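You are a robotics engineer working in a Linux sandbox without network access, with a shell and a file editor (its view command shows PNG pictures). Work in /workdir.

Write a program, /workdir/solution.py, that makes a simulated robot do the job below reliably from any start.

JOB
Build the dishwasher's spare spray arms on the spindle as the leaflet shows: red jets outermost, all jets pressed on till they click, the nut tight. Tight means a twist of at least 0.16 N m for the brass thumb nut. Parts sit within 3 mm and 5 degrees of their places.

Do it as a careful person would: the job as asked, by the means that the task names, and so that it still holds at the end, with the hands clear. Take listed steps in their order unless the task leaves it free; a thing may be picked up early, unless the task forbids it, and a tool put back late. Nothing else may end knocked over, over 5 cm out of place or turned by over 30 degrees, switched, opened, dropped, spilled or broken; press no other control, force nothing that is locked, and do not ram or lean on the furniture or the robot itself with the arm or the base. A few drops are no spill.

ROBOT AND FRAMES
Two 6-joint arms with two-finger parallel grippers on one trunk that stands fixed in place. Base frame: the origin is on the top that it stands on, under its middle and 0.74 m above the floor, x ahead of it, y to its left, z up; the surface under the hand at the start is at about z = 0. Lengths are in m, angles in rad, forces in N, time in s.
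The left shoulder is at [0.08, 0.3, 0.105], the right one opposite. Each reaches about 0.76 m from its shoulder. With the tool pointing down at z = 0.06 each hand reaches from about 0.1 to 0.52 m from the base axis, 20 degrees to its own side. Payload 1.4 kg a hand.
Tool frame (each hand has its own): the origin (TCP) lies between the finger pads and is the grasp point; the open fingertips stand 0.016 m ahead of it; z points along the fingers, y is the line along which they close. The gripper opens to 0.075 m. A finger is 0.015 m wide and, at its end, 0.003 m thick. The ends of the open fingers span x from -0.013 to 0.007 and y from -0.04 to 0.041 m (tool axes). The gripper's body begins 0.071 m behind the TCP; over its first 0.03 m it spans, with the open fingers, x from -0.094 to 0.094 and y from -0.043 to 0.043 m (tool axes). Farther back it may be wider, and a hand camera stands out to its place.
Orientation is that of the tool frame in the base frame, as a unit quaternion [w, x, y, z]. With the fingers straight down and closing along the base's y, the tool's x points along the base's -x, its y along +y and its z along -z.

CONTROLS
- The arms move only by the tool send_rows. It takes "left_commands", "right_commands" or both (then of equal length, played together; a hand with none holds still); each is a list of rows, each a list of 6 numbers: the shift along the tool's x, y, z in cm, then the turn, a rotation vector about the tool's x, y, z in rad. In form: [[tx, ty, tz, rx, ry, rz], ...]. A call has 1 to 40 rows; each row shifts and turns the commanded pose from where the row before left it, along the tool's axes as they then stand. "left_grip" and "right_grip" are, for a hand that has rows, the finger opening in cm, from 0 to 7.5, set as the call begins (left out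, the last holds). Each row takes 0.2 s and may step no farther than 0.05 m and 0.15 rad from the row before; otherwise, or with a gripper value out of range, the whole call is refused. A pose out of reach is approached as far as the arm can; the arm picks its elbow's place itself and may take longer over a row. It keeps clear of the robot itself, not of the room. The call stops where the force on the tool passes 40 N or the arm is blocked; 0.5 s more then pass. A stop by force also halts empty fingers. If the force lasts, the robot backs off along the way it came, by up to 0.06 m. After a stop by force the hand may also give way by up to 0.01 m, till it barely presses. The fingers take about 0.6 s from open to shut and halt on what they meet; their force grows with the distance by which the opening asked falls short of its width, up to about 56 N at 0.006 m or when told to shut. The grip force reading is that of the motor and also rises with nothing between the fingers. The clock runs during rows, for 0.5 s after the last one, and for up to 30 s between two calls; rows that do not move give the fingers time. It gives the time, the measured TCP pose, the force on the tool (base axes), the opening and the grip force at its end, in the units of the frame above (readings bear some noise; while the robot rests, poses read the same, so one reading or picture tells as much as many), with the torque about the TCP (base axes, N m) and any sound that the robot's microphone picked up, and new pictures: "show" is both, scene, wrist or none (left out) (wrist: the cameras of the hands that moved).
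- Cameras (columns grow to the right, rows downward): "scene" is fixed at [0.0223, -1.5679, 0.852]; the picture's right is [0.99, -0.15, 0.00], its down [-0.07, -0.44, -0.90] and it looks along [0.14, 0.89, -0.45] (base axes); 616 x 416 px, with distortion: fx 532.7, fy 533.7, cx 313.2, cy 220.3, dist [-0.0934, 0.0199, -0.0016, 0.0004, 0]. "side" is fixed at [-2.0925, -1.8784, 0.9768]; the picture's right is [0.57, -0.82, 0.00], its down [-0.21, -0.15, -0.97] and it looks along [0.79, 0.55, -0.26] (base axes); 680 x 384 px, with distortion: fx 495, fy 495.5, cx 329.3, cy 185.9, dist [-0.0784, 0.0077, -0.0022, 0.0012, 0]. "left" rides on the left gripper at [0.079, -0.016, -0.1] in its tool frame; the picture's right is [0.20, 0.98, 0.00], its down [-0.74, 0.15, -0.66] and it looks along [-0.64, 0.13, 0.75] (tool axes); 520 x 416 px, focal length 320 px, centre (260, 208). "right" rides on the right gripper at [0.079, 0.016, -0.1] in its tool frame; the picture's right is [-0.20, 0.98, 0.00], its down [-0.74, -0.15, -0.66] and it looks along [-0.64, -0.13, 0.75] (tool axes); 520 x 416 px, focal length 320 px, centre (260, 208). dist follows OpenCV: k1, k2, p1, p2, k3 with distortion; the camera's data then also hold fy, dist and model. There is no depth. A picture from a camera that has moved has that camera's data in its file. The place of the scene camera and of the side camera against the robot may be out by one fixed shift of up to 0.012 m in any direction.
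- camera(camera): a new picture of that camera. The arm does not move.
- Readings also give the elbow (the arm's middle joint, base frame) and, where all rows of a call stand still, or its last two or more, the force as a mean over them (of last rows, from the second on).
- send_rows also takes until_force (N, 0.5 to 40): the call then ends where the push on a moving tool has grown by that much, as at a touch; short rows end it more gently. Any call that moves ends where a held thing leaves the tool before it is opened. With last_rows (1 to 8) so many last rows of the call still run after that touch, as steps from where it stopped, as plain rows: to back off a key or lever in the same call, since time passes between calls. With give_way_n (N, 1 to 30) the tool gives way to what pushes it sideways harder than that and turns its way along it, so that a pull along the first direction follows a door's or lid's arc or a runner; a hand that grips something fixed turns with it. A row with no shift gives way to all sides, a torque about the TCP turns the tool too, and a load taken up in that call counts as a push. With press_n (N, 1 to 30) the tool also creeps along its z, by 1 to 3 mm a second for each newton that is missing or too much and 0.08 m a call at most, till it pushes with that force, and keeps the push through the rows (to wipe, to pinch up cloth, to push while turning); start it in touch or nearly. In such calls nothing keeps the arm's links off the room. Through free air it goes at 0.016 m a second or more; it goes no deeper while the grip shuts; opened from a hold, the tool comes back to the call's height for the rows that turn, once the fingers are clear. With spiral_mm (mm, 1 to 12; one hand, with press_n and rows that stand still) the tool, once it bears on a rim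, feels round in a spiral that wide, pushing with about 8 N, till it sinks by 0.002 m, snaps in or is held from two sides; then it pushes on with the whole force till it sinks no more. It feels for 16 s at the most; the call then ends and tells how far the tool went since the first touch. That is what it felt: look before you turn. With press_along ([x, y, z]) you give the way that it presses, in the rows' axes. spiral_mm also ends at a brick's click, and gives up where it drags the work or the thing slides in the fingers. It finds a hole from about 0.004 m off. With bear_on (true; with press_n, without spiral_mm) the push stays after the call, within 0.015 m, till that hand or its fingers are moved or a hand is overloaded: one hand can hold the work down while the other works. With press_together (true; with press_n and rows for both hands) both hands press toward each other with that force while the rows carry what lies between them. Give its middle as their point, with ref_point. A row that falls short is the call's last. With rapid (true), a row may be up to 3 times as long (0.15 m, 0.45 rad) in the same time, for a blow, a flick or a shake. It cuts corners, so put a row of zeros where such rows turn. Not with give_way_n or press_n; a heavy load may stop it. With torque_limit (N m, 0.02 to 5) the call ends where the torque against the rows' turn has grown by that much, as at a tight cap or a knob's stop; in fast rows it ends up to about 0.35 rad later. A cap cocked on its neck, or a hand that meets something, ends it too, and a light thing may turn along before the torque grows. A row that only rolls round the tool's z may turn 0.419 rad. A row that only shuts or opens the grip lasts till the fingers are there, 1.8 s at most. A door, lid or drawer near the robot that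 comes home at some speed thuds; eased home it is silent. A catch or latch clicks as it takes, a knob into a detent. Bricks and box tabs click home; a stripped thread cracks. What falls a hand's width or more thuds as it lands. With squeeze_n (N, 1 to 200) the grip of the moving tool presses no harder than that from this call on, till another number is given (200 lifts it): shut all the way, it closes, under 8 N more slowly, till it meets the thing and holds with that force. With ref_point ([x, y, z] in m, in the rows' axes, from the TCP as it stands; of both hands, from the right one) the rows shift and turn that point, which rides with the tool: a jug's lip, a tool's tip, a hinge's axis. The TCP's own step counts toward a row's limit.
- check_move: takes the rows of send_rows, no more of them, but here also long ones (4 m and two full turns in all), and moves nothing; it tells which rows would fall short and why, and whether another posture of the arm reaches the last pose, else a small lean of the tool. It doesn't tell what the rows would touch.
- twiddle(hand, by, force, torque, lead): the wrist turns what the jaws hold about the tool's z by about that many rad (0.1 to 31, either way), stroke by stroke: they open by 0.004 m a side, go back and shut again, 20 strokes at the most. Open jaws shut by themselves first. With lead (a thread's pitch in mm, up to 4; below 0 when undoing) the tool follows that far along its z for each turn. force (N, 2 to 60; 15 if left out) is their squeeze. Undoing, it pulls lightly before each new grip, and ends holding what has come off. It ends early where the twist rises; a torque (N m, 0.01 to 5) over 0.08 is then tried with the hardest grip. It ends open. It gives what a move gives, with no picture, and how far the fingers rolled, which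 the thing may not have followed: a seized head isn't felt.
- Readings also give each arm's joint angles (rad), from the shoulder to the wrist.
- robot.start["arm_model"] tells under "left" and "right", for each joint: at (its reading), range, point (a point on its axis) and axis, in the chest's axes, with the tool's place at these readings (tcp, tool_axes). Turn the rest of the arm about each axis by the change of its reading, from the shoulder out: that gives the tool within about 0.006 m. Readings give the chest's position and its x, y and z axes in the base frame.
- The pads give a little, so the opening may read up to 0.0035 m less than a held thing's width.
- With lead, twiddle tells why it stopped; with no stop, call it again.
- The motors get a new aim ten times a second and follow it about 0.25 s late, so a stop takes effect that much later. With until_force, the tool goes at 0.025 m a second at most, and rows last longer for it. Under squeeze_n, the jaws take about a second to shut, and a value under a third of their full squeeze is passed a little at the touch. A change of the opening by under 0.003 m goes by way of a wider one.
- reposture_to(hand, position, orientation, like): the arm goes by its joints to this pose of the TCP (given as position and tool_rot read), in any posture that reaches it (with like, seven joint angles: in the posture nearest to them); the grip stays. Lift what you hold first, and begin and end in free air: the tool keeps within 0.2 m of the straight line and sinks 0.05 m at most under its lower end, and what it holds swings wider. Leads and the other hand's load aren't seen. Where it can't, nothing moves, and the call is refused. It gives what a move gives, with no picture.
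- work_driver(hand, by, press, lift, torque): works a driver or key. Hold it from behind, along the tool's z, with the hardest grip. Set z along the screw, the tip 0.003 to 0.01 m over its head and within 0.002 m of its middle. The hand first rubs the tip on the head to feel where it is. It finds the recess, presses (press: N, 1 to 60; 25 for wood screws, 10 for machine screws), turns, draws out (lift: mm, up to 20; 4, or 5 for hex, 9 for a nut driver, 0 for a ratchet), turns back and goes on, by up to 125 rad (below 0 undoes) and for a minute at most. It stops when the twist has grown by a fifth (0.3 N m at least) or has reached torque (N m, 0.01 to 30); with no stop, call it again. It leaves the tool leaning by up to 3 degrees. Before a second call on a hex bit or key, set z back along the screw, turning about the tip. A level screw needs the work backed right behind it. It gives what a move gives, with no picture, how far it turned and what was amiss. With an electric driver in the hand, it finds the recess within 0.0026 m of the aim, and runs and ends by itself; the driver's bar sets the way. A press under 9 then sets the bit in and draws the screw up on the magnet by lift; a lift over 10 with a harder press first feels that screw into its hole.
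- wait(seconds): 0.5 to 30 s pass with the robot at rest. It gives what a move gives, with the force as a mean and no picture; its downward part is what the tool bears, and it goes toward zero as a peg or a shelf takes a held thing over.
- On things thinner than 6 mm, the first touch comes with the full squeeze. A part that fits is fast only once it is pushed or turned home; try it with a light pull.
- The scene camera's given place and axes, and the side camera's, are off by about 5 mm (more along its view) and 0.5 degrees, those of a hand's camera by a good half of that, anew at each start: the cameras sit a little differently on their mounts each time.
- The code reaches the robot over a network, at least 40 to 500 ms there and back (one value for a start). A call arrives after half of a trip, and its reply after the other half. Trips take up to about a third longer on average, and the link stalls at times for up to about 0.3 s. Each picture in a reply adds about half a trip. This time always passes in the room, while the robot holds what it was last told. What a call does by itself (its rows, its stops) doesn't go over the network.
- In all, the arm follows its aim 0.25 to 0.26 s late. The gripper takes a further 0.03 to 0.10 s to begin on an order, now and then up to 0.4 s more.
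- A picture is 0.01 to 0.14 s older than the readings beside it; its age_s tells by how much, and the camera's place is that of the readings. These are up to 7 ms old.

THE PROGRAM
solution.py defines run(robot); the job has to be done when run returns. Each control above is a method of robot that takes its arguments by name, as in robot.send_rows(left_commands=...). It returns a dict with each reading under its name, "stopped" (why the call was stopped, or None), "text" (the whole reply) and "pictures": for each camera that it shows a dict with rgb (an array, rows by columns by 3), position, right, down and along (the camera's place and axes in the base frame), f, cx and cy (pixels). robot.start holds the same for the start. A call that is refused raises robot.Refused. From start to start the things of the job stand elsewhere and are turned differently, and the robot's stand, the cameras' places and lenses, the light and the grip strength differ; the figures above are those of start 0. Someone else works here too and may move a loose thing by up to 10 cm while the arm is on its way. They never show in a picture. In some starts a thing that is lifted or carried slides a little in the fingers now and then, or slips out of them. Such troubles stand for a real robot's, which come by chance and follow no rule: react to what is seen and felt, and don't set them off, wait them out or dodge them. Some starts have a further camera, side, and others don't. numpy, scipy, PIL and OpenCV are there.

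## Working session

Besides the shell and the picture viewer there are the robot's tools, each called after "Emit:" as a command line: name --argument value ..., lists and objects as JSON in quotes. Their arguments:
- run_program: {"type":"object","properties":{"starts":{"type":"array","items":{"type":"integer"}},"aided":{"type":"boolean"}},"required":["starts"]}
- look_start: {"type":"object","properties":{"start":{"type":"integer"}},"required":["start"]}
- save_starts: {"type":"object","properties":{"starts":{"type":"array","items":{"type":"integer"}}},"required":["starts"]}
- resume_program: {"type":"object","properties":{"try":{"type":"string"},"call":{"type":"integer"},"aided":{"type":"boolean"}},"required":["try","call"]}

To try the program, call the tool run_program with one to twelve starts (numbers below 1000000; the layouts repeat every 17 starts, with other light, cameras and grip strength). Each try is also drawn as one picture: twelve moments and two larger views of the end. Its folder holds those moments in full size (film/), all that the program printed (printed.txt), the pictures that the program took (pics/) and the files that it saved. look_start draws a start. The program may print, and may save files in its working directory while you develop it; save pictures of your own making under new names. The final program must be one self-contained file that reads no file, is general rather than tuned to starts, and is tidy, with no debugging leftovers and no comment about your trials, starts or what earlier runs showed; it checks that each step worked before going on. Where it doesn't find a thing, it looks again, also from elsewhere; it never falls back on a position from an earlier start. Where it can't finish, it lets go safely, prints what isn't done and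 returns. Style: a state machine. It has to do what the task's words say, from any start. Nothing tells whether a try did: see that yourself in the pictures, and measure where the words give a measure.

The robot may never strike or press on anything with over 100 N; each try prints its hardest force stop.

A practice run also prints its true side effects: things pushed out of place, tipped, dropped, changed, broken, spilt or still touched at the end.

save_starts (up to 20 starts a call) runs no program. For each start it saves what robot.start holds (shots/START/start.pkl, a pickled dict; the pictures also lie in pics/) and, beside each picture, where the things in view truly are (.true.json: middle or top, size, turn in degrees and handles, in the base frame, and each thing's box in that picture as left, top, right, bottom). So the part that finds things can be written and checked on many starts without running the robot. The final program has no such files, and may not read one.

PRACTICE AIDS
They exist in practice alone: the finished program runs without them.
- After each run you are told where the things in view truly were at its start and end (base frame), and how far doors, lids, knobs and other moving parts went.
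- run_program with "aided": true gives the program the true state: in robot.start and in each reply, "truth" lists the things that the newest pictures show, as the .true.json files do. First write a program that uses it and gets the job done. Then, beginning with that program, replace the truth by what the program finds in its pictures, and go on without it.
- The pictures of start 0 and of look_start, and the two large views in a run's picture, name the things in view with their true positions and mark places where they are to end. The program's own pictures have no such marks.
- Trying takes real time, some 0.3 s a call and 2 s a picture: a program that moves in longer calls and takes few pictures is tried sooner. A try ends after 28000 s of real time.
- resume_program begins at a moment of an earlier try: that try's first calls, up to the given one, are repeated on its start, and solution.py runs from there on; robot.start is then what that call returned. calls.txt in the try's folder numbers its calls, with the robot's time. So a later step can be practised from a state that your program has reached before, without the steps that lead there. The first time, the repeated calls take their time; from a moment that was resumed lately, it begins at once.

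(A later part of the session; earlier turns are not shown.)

```bash
cd /workdir; ls; wc -l src/*; cat mk.sh
```

```text
__pycache__
bak
dev
mk.sh
pics
runs
shots
solution.py
src
start0
   125 src/a_base.py
   288 src/b_hand.py
    71 src/c_parts.py
   311 src/d_vision.py
   409 src/e_bench.py
   459 src/f_plan.py
   610 src/g_job.py
  2273 total
#!/bin/sh
# ./mk.sh final | dev [resume.pkl]
cd /workdir
if [ "$1" = final ]; then cat src/*.py > solution.py; else cat src/*.py dev/rec.py > solution.py; [ -n "$2" ] && sed -i "s|^RESUME=None|RESUME='/workdir/$2'|" solution.py; fi
python3 -m py_compile solution.py && wc -l solution.py
```

```bash
cd /workdir; cat src/c_parts.py
```

```text
# ---------------------------------------------------------------------------- the kit

@dataclass(frozen=True)
class Kind:
    """A kind of part: a round body with a hole, and for the two arms a bar with nipples."""
    name: str
    radius: float
    height: float
    hole: float
    count: int = 1
    seat: float = 0.0            # height of its foot once it is built in
    grip: float = 0.003          # how far above its foot the fingers end
    half_length: float = 0.0
    half_width: float = 0.0
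    half_top: float = 0.0        # the bar's sides are rounded; its flat top is this wide
    nipples: tuple = ()
    nipple_radius: float = 0.0
    shades: tuple = (0, 256)     # how bright a grey part's top may look
    fallen: "Kind" = None        # if this stands for a part that has fallen over: that part's kind

    @property
    def is_arm(self):
        return self.half_length > 0

    @property
    def is_jet(self):
        return self.count > 1

    @property
    def holes(self):
        """Radii of the openings in its foot and in its top."""
        return 0.52 * self.radius if self.is_jet else self.hole, self.hole

    @property
    def sections(self):
        """Its round body as cylinders: the radius, and the heights of both ends above its foot."""
        if self.is_jet:
            return (self.radius, 0.0005, 0.007), (0.92 * self.radius, 0.007, 0.011), (0.55 * self.radius, 0.0146, 0.015)
        if self is NUT:
            return (0.0094, 0.0, 0.005), (self.radius, 0.005, self.height)
        return ((self.radius, 0.0, self.height),)


MAT = 0.003
NIPPLE = 0.008                   # how far a nipple stands up from its bar
SPINDLE = Kind("spindle", 0.045, 0.006, 0.0175, shades=(25, 125))
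SHOULDER, SPINDLE_TIP = 0.099, 0.111          # between them is the thread
SPINDLE_SECTIONS = ((0.045, 0.003, 0.009), (0.0175, 0.009, 0.029), (0.0067, 0.029, SHOULDER), (0.004, SHOULDER, SPINDLE_TIP))
RING = Kind("slide ring", 0.0171, 0.009, 0.007, seat=0.029, grip=0.0015, shades=(120, 256))
WIDE = Kind("wide wash arm", 0.0219, 0.026, 0.007, seat=0.038, grip=0.008, half_length=0.149, half_width=0.014,
            half_top=0.012, nipples=(-0.131, -0.093, -0.055, 0.055, 0.093, 0.131), nipple_radius=0.004, shades=(60, 200))
BLUE = Kind("blue wash jet", 0.009, 0.015, 0.002, count=4, grip=0.0045)
RED = Kind("red drive jet", 0.009, 0.015, 0.002, count=2, grip=0.0045)
BUSH = Kind("spacer bush", 0.0127, 0.016, 0.008, seat=0.064, shades=(10, 105))
THIN = Kind("thin rinse arm", 0.0158, 0.020, 0.007, seat=0.080, grip=0.004, half_length=0.13, half_width=0.008,
            half_top=0.0075, nipples=(-0.112, -0.061, 0.061, 0.112), nipple_radius=0.0026, shades=(60, 200))
YELLOW = Kind("yellow rinse jet", 0.007, 0.015, 0.0016, count=4, grip=0.0045)
NUT = Kind("brass thumb nut", 0.0157, 0.015, 0.004, seat=0.100, grip=0.005)
PARTS = (RING, WIDE, BLUE, RED, BUSH, THIN, YELLOW, NUT)
# After a fall, a small part may lie on its side (its yaw is then where its top points) or upside down.
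ON_SIDE = {kind: Kind(kind.name + " on its side", kind.radius, 2 * kind.radius, 0.0, half_width=kind.height / 2,
                      grip=max(kind.radius - 0.006, 0.002), fallen=kind) for kind in PARTS if not kind.is_arm}
UPTURNED = {kind: Kind("upturned " + kind.name, kind.radius, kind.height, 0.0, grip=0.002, fallen=kind)
            for kind in (BLUE, RED, YELLOW, NUT)}
WANTED_YAW = {WIDE: np.pi / 2, THIN: 0.0}
JET_PLACES = {BLUE: [(WIDE, d) for d in WIDE.nipples[1:-1]],
              RED: [(WIDE, WIDE.nipples[0]), (WIDE, WIDE.nipples[-1])],
              YELLOW: [(THIN, d) for d in THIN.nipples]}
NUT_PITCH, NUT_CATCHES = 0.00125, 0.1065      # the height of its foot when the thread takes it
```

```bash
cd /workdir; cat src/d_vision.py
```

```text
# ---------------------------------------------------------------------------- finding things in a picture

# Where the top of a small part may point: up, down, or any level way.
ATTITUDES = np.vstack([UP, -UP, level(np.radians(np.arange(0, 360, 15)))])


def colour_masks(rgb):
    red, green, blue = np.moveaxis(rgb.astype(np.float32) + 4, -1, 0)
    return {BLUE: (blue > 1.25 * green) & (blue > 1.7 * red),
            RED: (red > 1.6 * green) & (red > 1.5 * blue),
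            YELLOW: (green > 1.6 * blue) & (red > 0.95 * green) & (red < 1.6 * green),
            NUT: (green > 1.35 * blue) & (red > 0.9 * green) & (red < 1.7 * green),
            BUSH: (green < 80) & (green < 1.3 * red) & ~is_mat(rgb),
            RING: (green > 95) & ~is_mat(rgb)}


def is_mat(rgb):
    red, green, blue = np.moveaxis(rgb.astype(np.float32) + 4, -1, 0)
    return (green > 1.12 * red) & (green * green > 1.25 * red * blue) & (green > 0.95 * blue)


def circle(centre, radius, axis=UP, count=32):
    """Points on a circle, and its tangents there."""
    first = unit(np.cross(axis, [0.0, 1.0, 0.0] if abs(axis[1]) < 0.9 else [1.0, 0.0, 0.0]))
    angles = np.linspace(0, 2 * np.pi, count, endpoint=False)[:, None]
    outward = np.cos(angles) * first + np.sin(angles) * np.cross(axis, first)
    return centre + radius * outward, np.cross(axis, outward)


def find_dot(shot, point, radius, reach):
    """The darkest dot of this radius within `reach` of a point: its pixel and its contrast."""
    pixel, scale = shot.project(point), shot.scale(point)
    blur = max(0.7, 0.62 * radius * scale * np.sqrt(shot.steepness(point)))
    half = int(reach * scale + 5 * blur + 3)
    if not shot.sees(pixel):
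        return pixel, 0.0
    patch = cv2.getRectSubPix(shot.tones.max(2), (2 * half + 1,) * 2, tuple(pixel.tolist()))
    contrast = cv2.GaussianBlur(patch, (0, 0), 1.8 * blur) - cv2.GaussianBlur(patch, (0, 0), blur)
    rows, columns = np.mgrid[-half:half + 1, -half:half + 1]
    peaks = (contrast == cv2.dilate(contrast, None)) & (np.hypot(rows, columns) <= reach * scale + 1)
    if not peaks.any():
        return pixel, 0.0
    row, column = np.unravel_index(np.where(peaks, contrast, -9).argmax(), contrast.shape)
    fine = [0.5 * (a - c) / min(a + c - 2 * b, -1e-9)
            for a, b, c in (contrast[row, column - 1:column + 2], contrast[row - 1:row + 2, column])]
    return pixel + [column - half, row - half] + fine, float(contrast[row, column])


def find_nipple(shot, arm, top):
    """The pixel of a nipple's top, a dark bore in a bright dome on a dark post; None if it isn't seen."""
    toward = shot.place - top
    rim = arm.nipple_radius * level(np.arctan2(toward[1], toward[0]) + np.array([-0.7, 0, 0.7]))
    probes = np.array([top + 0.1 * rim, top + 0.75 * rim - 0.0007 * UP, top + rim - 0.0045 * UP])
    steps = np.linspace(-0.004, 0.004, 41) * shot.scale(top)
    shifts = np.stack(np.meshgrid(steps, steps), -1).reshape(-1, 2)
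    pixels = shot.project(probes)[:, :, None] + shifts
    grey = cv2.GaussianBlur(shot.tones.mean(2), (0, 0), 0.0003 * shot.scale(top))
    bore, dome, post = sample(grey, pixels).mean(1)
    score = np.sqrt(np.maximum(dome - bore, 0) * np.maximum(dome - post, 0)) * shot.sees(pixels[0, 1])
    return shot.project(top) + shifts[score.argmax()] if score.max() > 0.55 else None


def blobs(shot, kinds):
    """Patches in a small part's colour and of about its size: the kind, and its middle if it lies on the bench."""
    (height, width), masks = shot.rgb.shape[:2], colour_masks(shot.rgb)
    for kind in kinds:
        mask = cv2.morphologyEx(masks[kind].astype(np.uint8), cv2.MORPH_CLOSE, np.ones((3, 3)))
        contours, family = cv2.findContours(mask, cv2.RETR_CCOMP, cv2.CHAIN_APPROX_NONE)
        for i, contour in enumerate(contours):
            if len(contour) < 20 or family[0, i, 3] >= 0:
                continue
            moments, pixels = cv2.moments(cv2.convexHull(contour)), contour[:, 0]
            if moments["m00"] < 40 or pixels.min() < 1 or (pixels.max(0) > [width - 2, height - 2]).any():
                continue
            middle = shot.at_height(np.array([moments["m10"], moments["m01"]]) / moments["m00"], 0.009)
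            rims = [circle(middle + dz * UP, r * kind.radius, count=16)[0]
                    for r, dz in ((1, -0.007), (1, 0.005), (0.5, 0.008))]
            expected = cv2.contourArea(cv2.convexHull(np.float32(shot.project(np.vstack(rims)))))
            if shot.steepness(middle) > 0.4 and (0.6 if kind.is_jet else 0.25) < moments["m00"] / expected < 1.4 \
                    and cv2.contourArea(contour) > 0.75 * moments["m00"]:
                yield kind, middle


def find_jets(shot):
    """Upright jets, by their colour and the dark orifice on top."""
    for kind, middle in blobs(shot, (BLUE, RED, YELLOW)):
        pixel, contrast = find_dot(shot, middle + 0.008 * UP, kind.hole, 0.004)
        if contrast > 0.04:
            yield kind, pixel


def girth(sections, heights):
    """The radius of a stack of cylinders at these heights. Cones bridge the gaps between them."""
    sections = np.array(sections)
    return np.interp(heights, np.maximum.accumulate(sections[:, 1:].ravel()), sections[:, 0].repeat(2), -1, -1)


def outline(shot, foot, sections, holes=(), axis=UP):
    """The visible edges of a stack of cylinders (radius, from, to): points and tangents."""
    across = unit(np.cross(axis, shot.place - foot))
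    edges = [circle(foot + end * axis, hole, axis, 24) for hole, end in zip(holes, (0, sections[-1][2]))]
    for radius, low, high in sections:
        count = int(np.clip(radius * 2400, 16, 64))
        edges += [circle(foot + level_ * axis, radius, axis, count) for level_ in (low, high)]
        for side, level_ in product((-1, 1), np.arange(low + 0.002, high - 0.001, 0.003)):
            edges.append(([foot + level_ * axis + side * radius * across], [axis]))
    points, tangents = (np.concatenate(part) for part in zip(*edges))
    toward = points[:, None] - foot + unit(shot.place - points)[:, None] * np.geomspace(0.001, 0.13, 24)[:, None]
    along = toward @ axis
    out = np.linalg.norm(toward - along[..., None] * axis, axis=-1)
    hidden = (out < girth(sections, along) - 2e-4).any(1)
    return points[~hidden], tangents[~hidden]


def trace(shot, points, tangents, anchor, reach, depth=0.06):
    """Shifts model edges onto the picture's edges, by up to `reach` across the line of sight and
    a share `depth` along it. Gives the anchor's new place and the share of the edges found."""
    pixels = shot.project(points)
    visible = shot.sees(pixels)
    if visible.mean() < 0.4:
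        return anchor, 0.0
    points, tangents, pixels = points[visible], tangents[visible], pixels[visible]
    normals = unit(shot.project(points + 1e-4 * tangents) - pixels)[:, ::-1] * [1, -1]
    scale = shot.scale(anchor)
    moves = np.array([shot.axes[:, 0] / scale, shot.axes[:, 1] / scale, (anchor - shot.place) * depth / 3])
    gains = np.stack([((shot.project(points + move) - pixels) * normals).sum(1) for move in moves], 1)
    span = int(np.ceil(reach * scale))
    width = int(1.5 * span + 3 * np.abs(gains[:, 2]).max()) + 3
    offsets = np.arange(-width, width + 0.1, 0.5)
    lines = pixels[:, None] + offsets[:, None] * normals[:, None]
    slope = np.linalg.norm(sample(shot.tones, lines + normals[:, None]) - sample(shot.tones, lines - normals[:, None]), axis=2)
    slope *= sample(cv2.erode(shot.clear, None, borderValue=0), lines)
    before, after = np.roll(slope, 1, 1), np.roll(slope, -1, 1)
    strength = ((slope >= before) & (slope > after)) * slope ** 2 / (slope ** 2 + 0.09 ** 2)
    places = offsets + 0.25 * (before - after) / np.minimum(before + after - 2 * slope, -1e-6)
    votes = cv2.GaussianBlur(strength, (9, 1), 1.6)
    steps = np.arange(-span, span + 1)
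    trials = np.stack(np.meshgrid(steps, steps, np.arange(-3, 4)), -1).reshape(-1, 3)
    index = np.rint(2 * (trials @ gains.T + width)).astype(int).clip(0, len(offsets) - 1)
    shift = trials[votes[np.arange(len(points)), index].sum(1).argmax()].astype(float)
    for _ in range(4):
        miss = places - (gains @ shift)[:, None]
        weight = strength * np.exp(-0.5 * (miss / max(0.9, 0.0006 * scale)) ** 2)
        miss, weight = (np.take_along_axis(a, weight.argmax(1)[:, None], 1)[:, 0] for a in (miss, weight))
        shift += np.linalg.solve(gains.T * weight @ gains + 0.05 * np.eye(3), gains.T @ (weight * miss))
    return anchor + shift @ moves, float(weight.mean())


def trace_part(shot, kind, top, reach, axis=UP, depth=0.06):
    """Fits a round part near where the middle of its top is thought to be."""
    if kind is SPINDLE:
        edges = outline(shot, top - 0.009 * UP, SPINDLE_SECTIONS[:2])
    else:
        edges = outline(shot, top - kind.height * axis, kind.sections, kind.holes, axis)
    return trace(shot, *edges, top, reach, depth)


def top_colour(shot, kind, top):
    pixels = shot.project(circle(top, (kind.radius + kind.hole) / 2)[0])
    colours = sample(shot.rgb, pixels[shot.sees(pixels)]).astype(float)
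    middle = np.median(colours, 0)
    return middle, np.percentile(np.abs(colours - middle).max(1), 75) / (middle.mean() + 20)


def circle_kernels(radius):
    """Kernels that sum, round a circle, how well the edges run along it."""
    size = int(radius + 3)
    rows, columns = np.mgrid[-size:size + 1, -size:size + 1].astype(np.float32)
    ring = np.exp(-0.5 * ((np.hypot(rows, columns) - radius) / 0.7) ** 2)
    angle = 2 * np.arctan2(rows, columns)
    return ring * np.cos(angle) / ring.sum(), ring * np.sin(angle) / ring.sum()


def round_candidates(shot, kinds, cell=0.0015, half=0.36, z=0.018):
    """Places where a view from above shows a part's two concentric circles."""
    ticks = np.arange(-half, half, cell)
    grid = np.stack(np.broadcast_arrays(shot.place[0] + ticks, shot.place[1] + ticks[:, None], z), -1)
    pixels = shot.project(grid)
    valid = (shot.sees(pixels) & (shot.steepness(grid) > 0.45)).astype(np.uint8)
    left, top, width, height = cv2.boundingRect(valid)
    if min(width, height) < 30:
        return
    grid, pixels, valid = (a[top:top + height, left:left + width] for a in (grid, pixels, valid))
    above = sample(shot.tones, pixels)
    dx, dy = cv2.Sobel(above, -1, 1, 0) / 4, cv2.Sobel(above, -1, 0, 1) / 4
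    xx, yy, xy = ((a * b) @ np.ones(3, np.float32) for a, b in ((dx, dx), (dy, dy), (dx, dy)))
    gain = cv2.erode(valid, None) / (xx + yy + np.float32(0.12 ** 2))
    field_ = (xx - yy) * gain, 2 * xy * gain

    def roundness(radius):
        return sum(cv2.filter2D(f, -1, k) for f, k in zip(field_, circle_kernels(radius / cell)))

    for kind in kinds:
        top_z = kind.height + MAT
        zoom = (shot.place[2] - z) / (shot.place[2] - top_z)
        score = roundness(kind.radius * zoom)
        if kind is not SPINDLE:
            score = np.sqrt(np.maximum(score, 0) * np.maximum(roundness(kind.hole * zoom), 0))
        rows, columns = np.nonzero((score == cv2.dilate(score, np.ones((15, 15)))) & (score > 0.3))
        for i in np.argsort(-score[rows, columns])[:3]:
            yield kind, shot.at_height(pixels[rows[i], columns[i]], top_z), score[rows[i], columns[i]]


def colour_fits(shot, kind, top, evenness):
    """Whether the top of what lies here has this part's colour."""
    if shot.sees(shot.project(circle(top, (kind.radius + kind.hole) / 2)[0])).mean() < 0.4:
        return False
    colour, spread = top_colour(shot, kind, top)
    red, green, blue = colour + 4
    if kind is NUT:
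        return spread < 1.6 * evenness and 0.95 < red / green < 1.6 and blue < 0.92 * green
    darkest, brightest = kind.shades
    grey = colour.min() + 12 > 0.75 * colour.max()
    return grey and darkest < colour.mean() < brightest and spread < evenness * (2.5 if kind is SPINDLE else 1)


def bar_yaw(shot, kind, top, yaws):
    """Which of these turns about its hub puts an arm's long edges on the picture's, and how well."""
    distances = np.arange(kind.radius + 0.008, kind.half_length, 0.005)
    along, across = level(yaws)[:, None], level(yaws + np.pi / 2)[:, None]
    middle = top - NIPPLE * UP + along * np.r_[-distances, distances][:, None]
    near = np.sign(((shot.place - middle) * across).sum(-1, keepdims=True)) * kind.half_top * across
    strengths, visible = [], True
    for edge in (middle + near, middle - near, middle + near - (kind.height - NIPPLE) * UP):
        pixels = shot.project(edge)
        normals = unit(shot.project(edge + 1e-4 * along) - pixels)[..., ::-1] * [1, -1]
        spacing = np.maximum(1.0, 0.0007 * shot.scale(edge))[..., None]
        tones = np.stack([sample(shot.tones, pixels + i * spacing * normals) for i in range(-2, 3)])
        slope = np.linalg.norm(tones[2:] - tones[:-2], axis=-1)
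        slope = 0.7 * slope.max(0) + 0.3 * slope[1]
        strengths.append(slope ** 2 / (slope ** 2 + 0.15 ** 2))
        visible = visible & shot.sees(pixels + 3 * normals) & shot.sees(pixels - 3 * normals) & (shot.steepness(edge) > 0.3)
    first, second, third = (np.sum(a * visible, 1) / (visible.sum(1) + 5) for a in strengths)
    score = np.sqrt(second * (np.maximum(first, third) + first + third) / 3)
    best = score.argmax()
    offsets = wrap(yaws - yaws[best], np.pi)
    weight = np.maximum(score - 0.85 * score[best], 1e-9) * (np.abs(offsets) < 0.07)
    return yaws[best] + weight @ offsets / weight.sum(), float(score[best])


def find_fingertips(shots):
    """Pixels of the two open fingertips, in what stays the same over one hand's pictures."""
    place, axes = shots[0].hand.mount
    local = (FINGERTIPS - place) @ axes
    tips = []
    for column, row in (local[:, :2] / local[:, 2:] * shots[0].focal + shots[0].centre - [32, 28]).astype(int):
        steady = np.percentile([s.rgb[row:row + 64, column:column + 64].mean(2) for s in shots], 70, axis=0)
        steady = cv2.resize(np.float32(steady), None, fx=4, fy=4, interpolation=cv2.INTER_CUBIC)
        dark = np.uint8(steady < (np.percentile(steady, 4) + np.percentile(steady[:128], 30)) / 2)
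        count, labels, stats, _ = cv2.connectedComponentsWithStats(cv2.morphologyEx(dark, cv2.MORPH_OPEN, np.ones((5, 5))))
        if count < 2:
            return None
        finger = 1 + stats[1:, cv2.CC_STAT_AREA].argmax()
        top = stats[finger, cv2.CC_STAT_TOP]
        rows, columns = np.nonzero(labels[top:top + 12] == finger)
        tips.append([column + (columns.mean() + 0.5) / 4 - 0.5, row + (top + rows.mean() + 0.5) / 4 - 0.5])
    return np.array(tips)


def find_round(shot, kind, top, expected=False):
    """A round part or an arm's hub near this place: its pixel, the fit's quality and its yaw.
    Of an expected part a good outline is proof enough, whatever shadows fall on it."""
    if not expected and not colour_fits(shot, kind, top, 0.3):
        return None
    fitted, quality = trace_part(shot, kind, top, 0.003)
    sure = expected and quality > 0.66
    if not sure and (quality < (0.52 if kind is SPINDLE else 0.57) or not colour_fits(shot, kind, fitted, 0.14)):
        return None
    pixel, yaw = shot.project(fitted), 0.0
    if kind.is_arm or kind is RING:
        yaw, bar = bar_yaw(shot, kind if kind.is_arm else THIN, shot.at_height(pixel, top[2]), np.radians(np.arange(180)))
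        if (bar > (0.33 if sure and kind.is_arm else 0.47)) != kind.is_arm:
            return None
    return pixel, quality, yaw * kind.is_arm


def likeness(kind, axis, middle, rays, cell):
    """Pictures of a part and of the ground round it, along these rays from the origin. Whatever
    the light and the colours, some sum of them is close to the real picture."""
    count = int(2 * np.hypot(kind.radius, kind.height / 2) / cell) + 1
    offsets = rays[:, :, None] * (np.linalg.norm(middle) + np.arange(-count, count + 1)[:, None] * cell / 2) - middle
    along = offsets @ axis
    out = np.sqrt(np.maximum((offsets * offsets).sum(-1) - along * along, 0))
    inside = out < girth(kind.sections, along + kind.height / 2)
    solid, first = inside.any(2, keepdims=True), inside.argmax(2)[..., None]
    hole = solid & (np.take_along_axis(out, first, 2) < np.where(np.take_along_axis(along, first, 2) < 0, *kind.holes))
    slopes = np.gradient(cv2.GaussianBlur(np.where(solid, first, count) / 2, (0, 0), 0.6))
    normals = unit(np.dstack([*slopes, np.ones(solid.shape)]))
    return np.dstack([solid - 0.7 * hole, normals * (solid & ~hole), ~solid * rays])


def find_attitude(shot, kind, middle, believed):
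    """Which way a small part's top points, by its outline and its shading, and where its middle is.
    The longer the vector `believed`, the more it takes to find another way. None if no such part is here."""
    cell = np.hypot(kind.radius, kind.height / 2) / 13
    ticks = np.arange(-16, 17) * cell * shot.scale(middle)
    pixels = shot.project(middle) + np.dstack(np.meshgrid(ticks, ticks))
    patch = cv2.GaussianBlur(sample(shot.rgb, pixels).astype(float), (0, 0), 0.7).reshape(-1, 3)
    rays, blur = unit(shot.ray(pixels)), np.hypot(0.7, 0.8 / (shot.scale(middle) * cell))
    fits = []
    for axis in ATTITUDES:
        top, quality = trace_part(shot, kind, middle + kind.height / 2 * axis, 0.004, axis, 0.03)
        fitted = top - kind.height / 2 * axis
        pictures = cv2.GaussianBlur(likeness(kind, axis, fitted - shot.place, rays, cell), (0, 0), blur).reshape(len(patch), -1)
        rest = patch - pictures @ np.linalg.lstsq(pictures, patch, rcond=None)[0]
        unexplained = (rest.var(0).sum() + 1) / (patch.var(0).sum() + 1)
        cost = np.log(unexplained) - 5 * quality - (axis @ believed) * (axis @ unit(believed) > 0.9)
        fits.append((cost, (axis, fitted) if quality > 0.55 and unexplained < 0.45 else None))
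    return min(fits, key=lambda fit: fit[0])[1]
```

```bash
cd /workdir; cat src/a_base.py src/b_hand.py
```

```text
"""Builds the dishwasher's spray arm set on its spindle.

The hands first survey the bench with their cameras. That gives a map of the parts and,
from the same pictures, the errors of the arms' readings. A state machine (class Job) then
takes the parts in the leaflet's order: it plans a grasp, looks again, picks, fits, and
checks the fit. Lengths are in m and angles in rad, in the base frame unless noted.
"""
from collections import Counter
from contextlib import suppress
from copy import copy
from dataclasses import dataclass, field, replace
from itertools import combinations, permutations, product

import cv2
import numpy as np
from scipy.spatial.transform import Rotation

cv2.setNumThreads(1)


# ---------------------------------------------------------------------------- geometry

UP = np.array([0.0, 0.0, 1.0])
LEAST_ELBOW_BEND = 0.5       # with a straighter elbow the arm strays from its rows


def wrap(angle, period=2 * np.pi):
    return (angle + period / 2) % period - period / 2


def unit(vectors):
    return vectors / np.maximum(np.linalg.norm(vectors, axis=-1, keepdims=True), 1e-12)


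def level(angle):
    """Horizontal unit vectors at these angles from the base's x."""
    angle = np.asarray(angle, float)
    return np.stack([np.cos(angle), np.sin(angle), np.zeros_like(angle)], -1)


def rotation(vector):
    return Rotation.from_rotvec(vector).as_matrix()


def rotation_vector(matrix):
    return Rotation.from_matrix(matrix).as_rotvec()


def tool_axes(heading, tilt):
    """Fingers down and tilted toward `heading`, closing along a level line across it."""
    heading, tilt = np.broadcast_arrays(heading, tilt)
    across = level(heading + np.pi / 2)
    along = np.sin(tilt)[..., None] * level(heading) - np.cos(tilt)[..., None] * UP
    return np.stack([np.cross(across, along), across, along], -1)


def heading_of(axes):
    return np.arctan2(-axes[..., 0, 1], axes[..., 1, 1])


def polyline(corners, spacing):
    """Points along straight lines through the corners, without the first corner."""
    corners = np.asarray(corners, float)
    pieces = []
    for a, b in zip(corners[:-1], corners[1:]):
        count = max(1, int(np.ceil(np.linalg.norm((b - a) / spacing))))
        pieces.append(np.linspace(a, b, count + 1)[1:])
    return np.concatenate(pieces)


class Chain:
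    """Kinematics of one arm as its readings give them, for many postures at once."""

    def __init__(self, model, chest):
        self.used = [i for i, (low, high) in enumerate(model["range"]) if high > low]
        self.home = np.array(model["at"])[self.used]
        self.low, self.high = np.array(model["range"])[self.used].T
        self.low[2] = LEAST_ELBOW_BEND
        self.points = np.array(model["point"])[self.used] + chest
        self.axes = unit(np.array(model["axis"], float)[self.used])
        self.crosses = np.cross(np.eye(3), self.axes[:, None])
        self.tcp = np.array(model["tcp"]) + chest
        self.tool = Rotation.from_matrix(np.array(model["tool_axes"]).T).as_matrix()
        self.shoulder = self.points[0]

    def forward(self, joints, jacobian=False):
        turn, shift = np.eye(3), np.zeros(3)
        axes, points = [], []
        for i, (point, cross) in enumerate(zip(self.points, self.crosses)):
            angle = (joints[..., i] - self.home[i])[..., None, None]
            pivot = turn @ point + shift
            turn = turn @ (np.eye(3) + np.sin(angle) * cross + (1 - np.cos(angle)) * (cross @ cross))
            shift = pivot - turn @ point
            axes.append(turn @ self.axes[i])
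            points.append(turn @ point + shift)
        position = turn @ self.tcp + shift
        if not jacobian:
            return position, turn @ self.tool
        axes, points = np.stack(axes, -2), np.stack(points, -2)
        columns = np.concatenate([np.cross(axes, position[..., None, :] - points), axes], -1)
        return position, turn @ self.tool, columns.swapaxes(-1, -2)

    def inverse(self, position, axes, seed=None):
        """Joint angles for these poses, and whether each pose was reached."""
        if seed is None:
            away = position - self.shoulder
            azimuth = np.arctan2(away[..., 1], away[..., 0])
            seed = np.broadcast_to(self.home, azimuth.shape + (6,)).copy()
            seed[..., 0] += np.sign(self.axes[0, 2]) * azimuth
            seed[..., 5] += np.sign(self.axes[5, 2]) * wrap(heading_of(axes) - azimuth)
        joints = np.broadcast_to(seed, position.shape[:-1] + (6,)).copy()
        weight = np.array([1, 1, 1, 0.3, 0.3, 0.3])
        for _ in range(25):
            now, now_axes, columns = self.forward(joints, True)
            twist = 0.5 * np.cross(now_axes, axes, axis=-2).sum(-1)
            miss = np.concatenate([position - now, twist], -1) * weight
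            size = np.linalg.norm(miss, axis=-1)
            if size.max() < 1e-5:
                break
            columns = columns * weight[:, None]
            rows = columns.swapaxes(-1, -2)
            step = (rows @ np.linalg.solve(columns @ rows + 1e-5 * np.eye(6), miss[..., None]))[..., 0]
            joints += step * 0.4 / np.maximum(np.abs(step).max(-1, keepdims=True), 0.4)
            joints = np.clip(joints, self.low - 0.2, self.high + 0.2)
        return joints, size < 3e-4


# ---------------------------------------------------------------------------- the hands

FRICTION = np.array([9, 24, 18, 14, 10, 10]) * 1e-3    # how far a joint trails its command
SHAKE = FRICTION * [1, 1, -1, 1, 1, 1]                 # frees all joints, hardly moves the TCP
PLAY = np.array([3.1, 0.5, 0.2, 0.4, 1.2, 1.6]) * 1e-3  # of the gears, to each side
FLEX = np.array([0, 26, 5, 48, 130, 0]) * 1e-3         # bending for each metre of the hand's lever
HAND_MIDDLE = np.array([-0.044, 0.0, -0.1])
OPEN = 0.075

# What a hand's calibration holds, with the spread expected of it: offsets of the joint
# readings, shift and turn of the camera on its mount, shift and turn of the arm's base.
ERROR_SPREAD = np.r_[np.radians([0.3, 0.8, 0.8, 3, 1.3, 2.5]), [0.004] * 3, np.radians([0.35] * 3),
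                     [0.02, 0.005, 0.008], np.radians([0.5, 1, 0.3])]


# A finger's outline in the tool frame: x, z and thickness. It flares out toward -x.
FINGER = np.array([(7, -55, 24), (7, -15, 7), (5, 16, 3), (-4, 16, 3), (-33, -15, 7),
                   (-50, -33, 15), (-100, -50, 22), (-100, -62, 24)]) * 1e-3
FINGERTIPS = np.array([[0.004, -0.0399, 0.0165], [0.004, 0.0399, 0.0165]])    # as pictured, when open


def gripper_pieces(opening):
    """Corners of the two fingers and of the palm, in the tool frame."""
    x, z, thickness = FINGER.T
    fingers = [np.vstack([np.c_[x, side * (opening / 2 + 0 * x), z], np.c_[x, side * (opening / 2 + thickness), z]])
               for side in (-1, 1)]
    return fingers + [np.array(list(product((-0.1, 0.0), (-0.06, 0.06), (-0.062, -0.08))))]


class Halted(Exception):
    """A move did not run to its end."""


@dataclass(eq=False)
class Shot:
    """A wrist picture, with the state of the arm that took it."""
    hand: "Hand"
    rgb: np.ndarray
    joints: np.ndarray
    opening: float
    focal: float
    centre: np.ndarray
    place: np.ndarray = None
    axes: np.ndarray = None
    tones: np.ndarray = None
    clear: np.ndarray = None

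    def locate(self):
        """Works out where the camera was, by the hand's present calibration."""
        self.place, self.axes = self.hand.camera(self.joints)
        return self

    def prepare(self):
        """Makes the log picture, in which contrast is the same in light and shade, and masks the gripper."""
        self.locate()
        self.tones = np.log(cv2.GaussianBlur(self.rgb.astype(np.float32), (0, 0), 0.6) + 10)
        self.clear = np.ones(self.rgb.shape[:2], np.float32)
        position, axes = self.hand.pose(self.joints)
        for piece in gripper_pieces(self.opening):
            self.hide(piece @ axes.T + position)
        return self

    def forget(self):
        self.tones = self.clear = None

    def hide(self, points):
        """Masks the convex thing that has these corners."""
        points = points[(points - self.place) @ self.axes[:, 2] > 0.02]
        if len(points) > 2:
            cv2.fillConvexPoly(self.clear, cv2.convexHull(self.project(points).round().astype(np.int32)), 0)

    def project(self, points):
        local = (points - self.place) @ self.axes
        return local[..., :2] / np.maximum(local[..., 2:], 1e-3) * self.focal + self.centre

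    def ray(self, pixels):
        flat = (pixels - self.centre) / self.focal
        return np.concatenate([flat, np.ones_like(flat[..., :1])], -1) @ self.axes.T

    def at_height(self, pixels, z):
        ray = self.ray(pixels)
        return self.place + ray * (z - self.place[2]) / np.minimum(ray[..., 2:], -1e-3)

    def shift_onto(self, pixel, point, loose=(0.0, 0.0, 0.0)):
        """The least shift that brings a point onto a pixel's ray; `loose` is a way that it goes more easily."""
        ray, weights = self.ray(pixel), np.linalg.inv(np.eye(3) + np.outer(loose, loose))
        return self.place + ray * (ray @ weights @ (point - self.place)) / (ray @ weights @ ray) - point

    def scale(self, point):
        """Pixels to the metre at this point."""
        return self.focal / np.maximum((point - self.place) @ self.axes[:, 2], 1e-3)

    def steepness(self, point):
        """Sine of the angle at which the camera looks down on this point."""
        return unit(self.place - point)[..., 2]

    def sees(self, pixels):
        return sample(self.clear, pixels) > 0.99

    def shows(self, points):
        """Which points are in plain view: unmasked, near, and seen from well above."""
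        return self.sees(self.project(points)) & (self.steepness(points) > 0.58) & \
            (np.linalg.norm(points - self.place, axis=-1) < 0.42) & ((points - self.place) @ self.axes[:, 2] > 0.05)


def sample(picture, pixels):
    """The picture's values at these pixels; zero outside it."""
    grid = np.float32(pixels).reshape(-1, pixels.shape[-2] if pixels.ndim > 1 else 1, 2)
    values = cv2.remap(picture, np.clip(grid, -9, 9999), None, cv2.INTER_LINEAR)
    return values.reshape(pixels.shape[:-1] + picture.shape[2:])


class Hand:
    """One arm with its gripper and camera. Poses here are true ones, not read ones."""

    def __init__(self, robot, side):
        start = robot.start
        self.robot, self.side = robot, side
        self.chain = Chain(start["arm_model"][side], np.array(start["chest position"]))
        self.error = np.zeros(len(ERROR_SPREAD))
        self.sag = np.zeros(6)
        self.heard = []
        self.troublesome = []        # postures that the arm could not be brought to
        self.read(start)
        self.resync()
        picture = start["pictures"][side]
        position, axes = self.command
        self.mount = axes.T @ (picture["position"] - position), axes.T @ self.picture_axes(picture)

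    @staticmethod
    def picture_axes(picture):
        columns = np.array([picture["right"], picture["down"], picture["along"]]).T
        return Rotation.from_matrix(columns).as_matrix()

    def read(self, reply):
        key = self.side + "_"
        w, x, y, z = reply[key + "tool_rot"]
        self.reading = np.array(reply[key + "position"]), Rotation.from_quat([x, y, z, w]).as_matrix()
        self.angles = list(reply[key + "joint angles"])
        self.joints = self.chain.inverse(*self.reading, np.array(self.angles)[self.chain.used])[0]
        self.opening = reply[key + "width"]
        self.twist = reply[key + "wrist_torque"][2]
        if reply.get("heard"):
            self.heard.append(str(reply["heard"]))

    def resync(self):
        """After a stop the robot takes the measured pose for the commanded one."""
        self.command = self.reading
        self.ordered = self.aim = self.joints

    def check(self, reply):
        """Reads a move's reply, and raises Halted if the move was cut short."""
        self.read(reply)
        if reply["stopped"] or "commanded pose is now" in reply["text"] or any("reach" in key for key in reply):
            self.abandon_move()
            raise Halted(reply["stopped"] or "a pose was out of reach")

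    def abandon_move(self):
        self.troublesome.append(self.aim)
        self.resync()

    def anchor(self):
        """Rows are relative; this absolute move makes sure of the commanded pose."""
        position, axes = self.command
        x, y, z, w = Rotation.from_matrix(axes).as_quat().tolist()
        with suppress(self.robot.Refused):
            self.check(self.robot.reposture_to(hand=self.side, position=position.tolist(), orientation=[w, x, y, z],
                                               like=self.angles))

    def pose(self, joints, error=None):
        error = self.error if error is None else error
        position, axes = self.chain.forward(joints + error[:6])
        turn, base = rotation(error[15:18]), self.chain.shoulder
        return (position - base) @ turn.T + base + error[12:15], turn @ axes

    def camera(self, joints, error=None):
        error = self.error if error is None else error
        position, axes = self.pose(joints, error)
        place, turn = self.camera_in_tool(error)
        return position + axes @ place, axes @ turn

    def camera_in_tool(self, error=None):
        error = self.error if error is None else error
        return self.mount[0] + error[6:9], self.mount[1] @ rotation(error[9:12])

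    def bending(self, joints):
        """How far the hand's weight turns the links away from their readings."""
        _, axes, columns = self.chain.forward(joints, True)
        lever = columns[..., 2, :] + np.cross(columns[..., 3:, :], (axes @ HAND_MIDDLE)[..., None], axis=-2)[..., 2, :]
        return -FLEX * lever

    def links(self, joints):
        """Where the links stand: bent, and behind the motors by the gears' play."""
        return joints + self.bending(joints) - PLAY * np.tanh((self.ordered - joints) / 0.005)

    def now(self):
        return self.pose(self.links(self.joints))

    def planned(self, joints):
        return self.pose(joints + self.bending(joints))

    def solve(self, position, axes, seed=None):
        """Joint readings for true poses, and how far each is from a joint's limit."""
        turn, base = rotation(self.error[15:18]), self.chain.shoulder
        joints, reached = self.chain.inverse((position - self.error[12:15] - base) @ turn + base,
                                             turn.T @ axes, seed)
        joints = joints - self.error[:6]
        joints = joints - self.bending(joints)
        room = np.minimum(joints - self.chain.low, self.chain.high - joints).min(-1)
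        return joints, np.where(reached, room, -1.0)

    def steps(self, orders):
        """Joint angles that lead through these, each no more than a row from the one before."""
        path = np.vstack([self.ordered, np.clip(orders, self.chain.low + 0.004, self.chain.high - 0.004)])
        positions, axes = self.chain.forward(path)
        turns = rotation_vector(axes[:-1].swapaxes(1, 2) @ axes[1:])
        counts = np.maximum(np.linalg.norm(np.diff(positions, axis=0), axis=1) / 0.042,
                            np.linalg.norm(turns, axis=1) / 0.135)
        return np.concatenate([np.linspace(a, b, int(n) + 2)[1:] for a, b, n in zip(path, path[1:], counts)])

    def rows(self, steps):
        """Rows for these steps, and the pose they end at. The robot rounds rows, so each makes up for the last."""
        (position, axes), rows = self.command, []
        for next_position, next_axes in zip(*self.chain.forward(steps)):
            shift, turn = (100 * (next_position - position) @ axes).round(2), rotation_vector(axes.T @ next_axes).round(3)
            position, axes = position + axes @ shift / 100, axes @ rotation(turn)
            rows.append([*shift.tolist(), *turn.tolist()])
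        return rows, (position, axes)

    def send(self, orders, opening=None, **options):
        steps = self.steps(orders)
        if opening is not None:
            options[self.side + "_grip"] = float(100 * np.clip(opening, 0, OPEN))
        for batch in np.split(steps, range(40, len(steps), 40)):
            options[self.side + "_commands"], end = self.rows(batch)
            self.check(self.robot.send_rows(**options))
            self.ordered, self.command = batch[-1], end

    def follow(self, path, rest=0, **options):
        """Goes through joint waypoints, with the command ahead by each joint's friction."""
        steps = np.diff(np.vstack([self.aim, path]), axis=0)
        orders = path + self.sag + 0.8 * FRICTION * np.tanh(steps / 0.004)
        self.aim = path[-1]
        self.send(np.vstack([orders] + [orders[-1]] * rest), **options)

    def line(self, position, axes, spacing):
        """Joint waypoints of the straight way from where the hand is aimed to this pose."""
        start, start_axes = self.planned(self.aim)
        turn = rotation_vector(axes @ start_axes.T)
        count = int(max(np.linalg.norm(position - start) / spacing, np.linalg.norm(turn) / 0.1)) + 1
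        shares = np.linspace(0, 1, count + 1)[1:, None]
        path, room = self.solve(start + shares * (position - start), rotation(shares * turn) @ start_axes, self.aim)
        if room.min() < -0.02:
            raise Halted("a pose is out of reach")
        return path

    def glide(self, path, calming=0, opening=None):
        """Goes through joint waypoints with a slight shake, so that friction holds no joint back."""
        strength = np.r_[np.full(len(path), 1.3), np.linspace(1.6, 0.6, calming), 0, 0]
        path = np.vstack([path] + [path[-1]] * (calming + 2))
        self.aim = path[-1]
        self.send(path + self.sag + (strength * (-1) ** np.arange(len(path)))[:, None] * SHAKE, opening)

    def settle(self, position, axes, sideways=0.001, upright=0.0015, tries=3, spacing=0.005):
        """Goes straight to a pose and works off what is left of the error. Gives that rest."""
        for _ in range(tries):
            self.glide(self.line(position, axes, spacing), calming=12)
            miss = self.now()[0] - position
            behind = self.aim + self.bending(self.joints) - self.links(self.joints)
            self.sag = np.clip(self.sag + 0.7 * behind, -0.025, 0.025)
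            if np.linalg.norm(miss[:2]) < sideways and abs(miss[2]) < upright:
                break
        return miss

    def grip(self, opening):
        self.send(np.tile(self.ordered, (6 if opening == 0 else 4, 1)), opening=opening, squeeze_n=200)

    def hears(self, sound):
        return any(sound in text for text in self.heard)

    def shot(self):
        picture = self.robot.camera(camera=self.side)["pictures"][self.side]
        axes = self.picture_axes(picture) @ self.mount[1].T
        joints = self.chain.inverse(picture["position"] - axes @ self.mount[0], axes, self.joints)[0]
        centre = np.array([picture["cx"], picture["cy"]]) - 0.5
        return Shot(self, np.asarray(picture["rgb"]), self.links(joints), self.opening, picture["f"], centre).locate()
```

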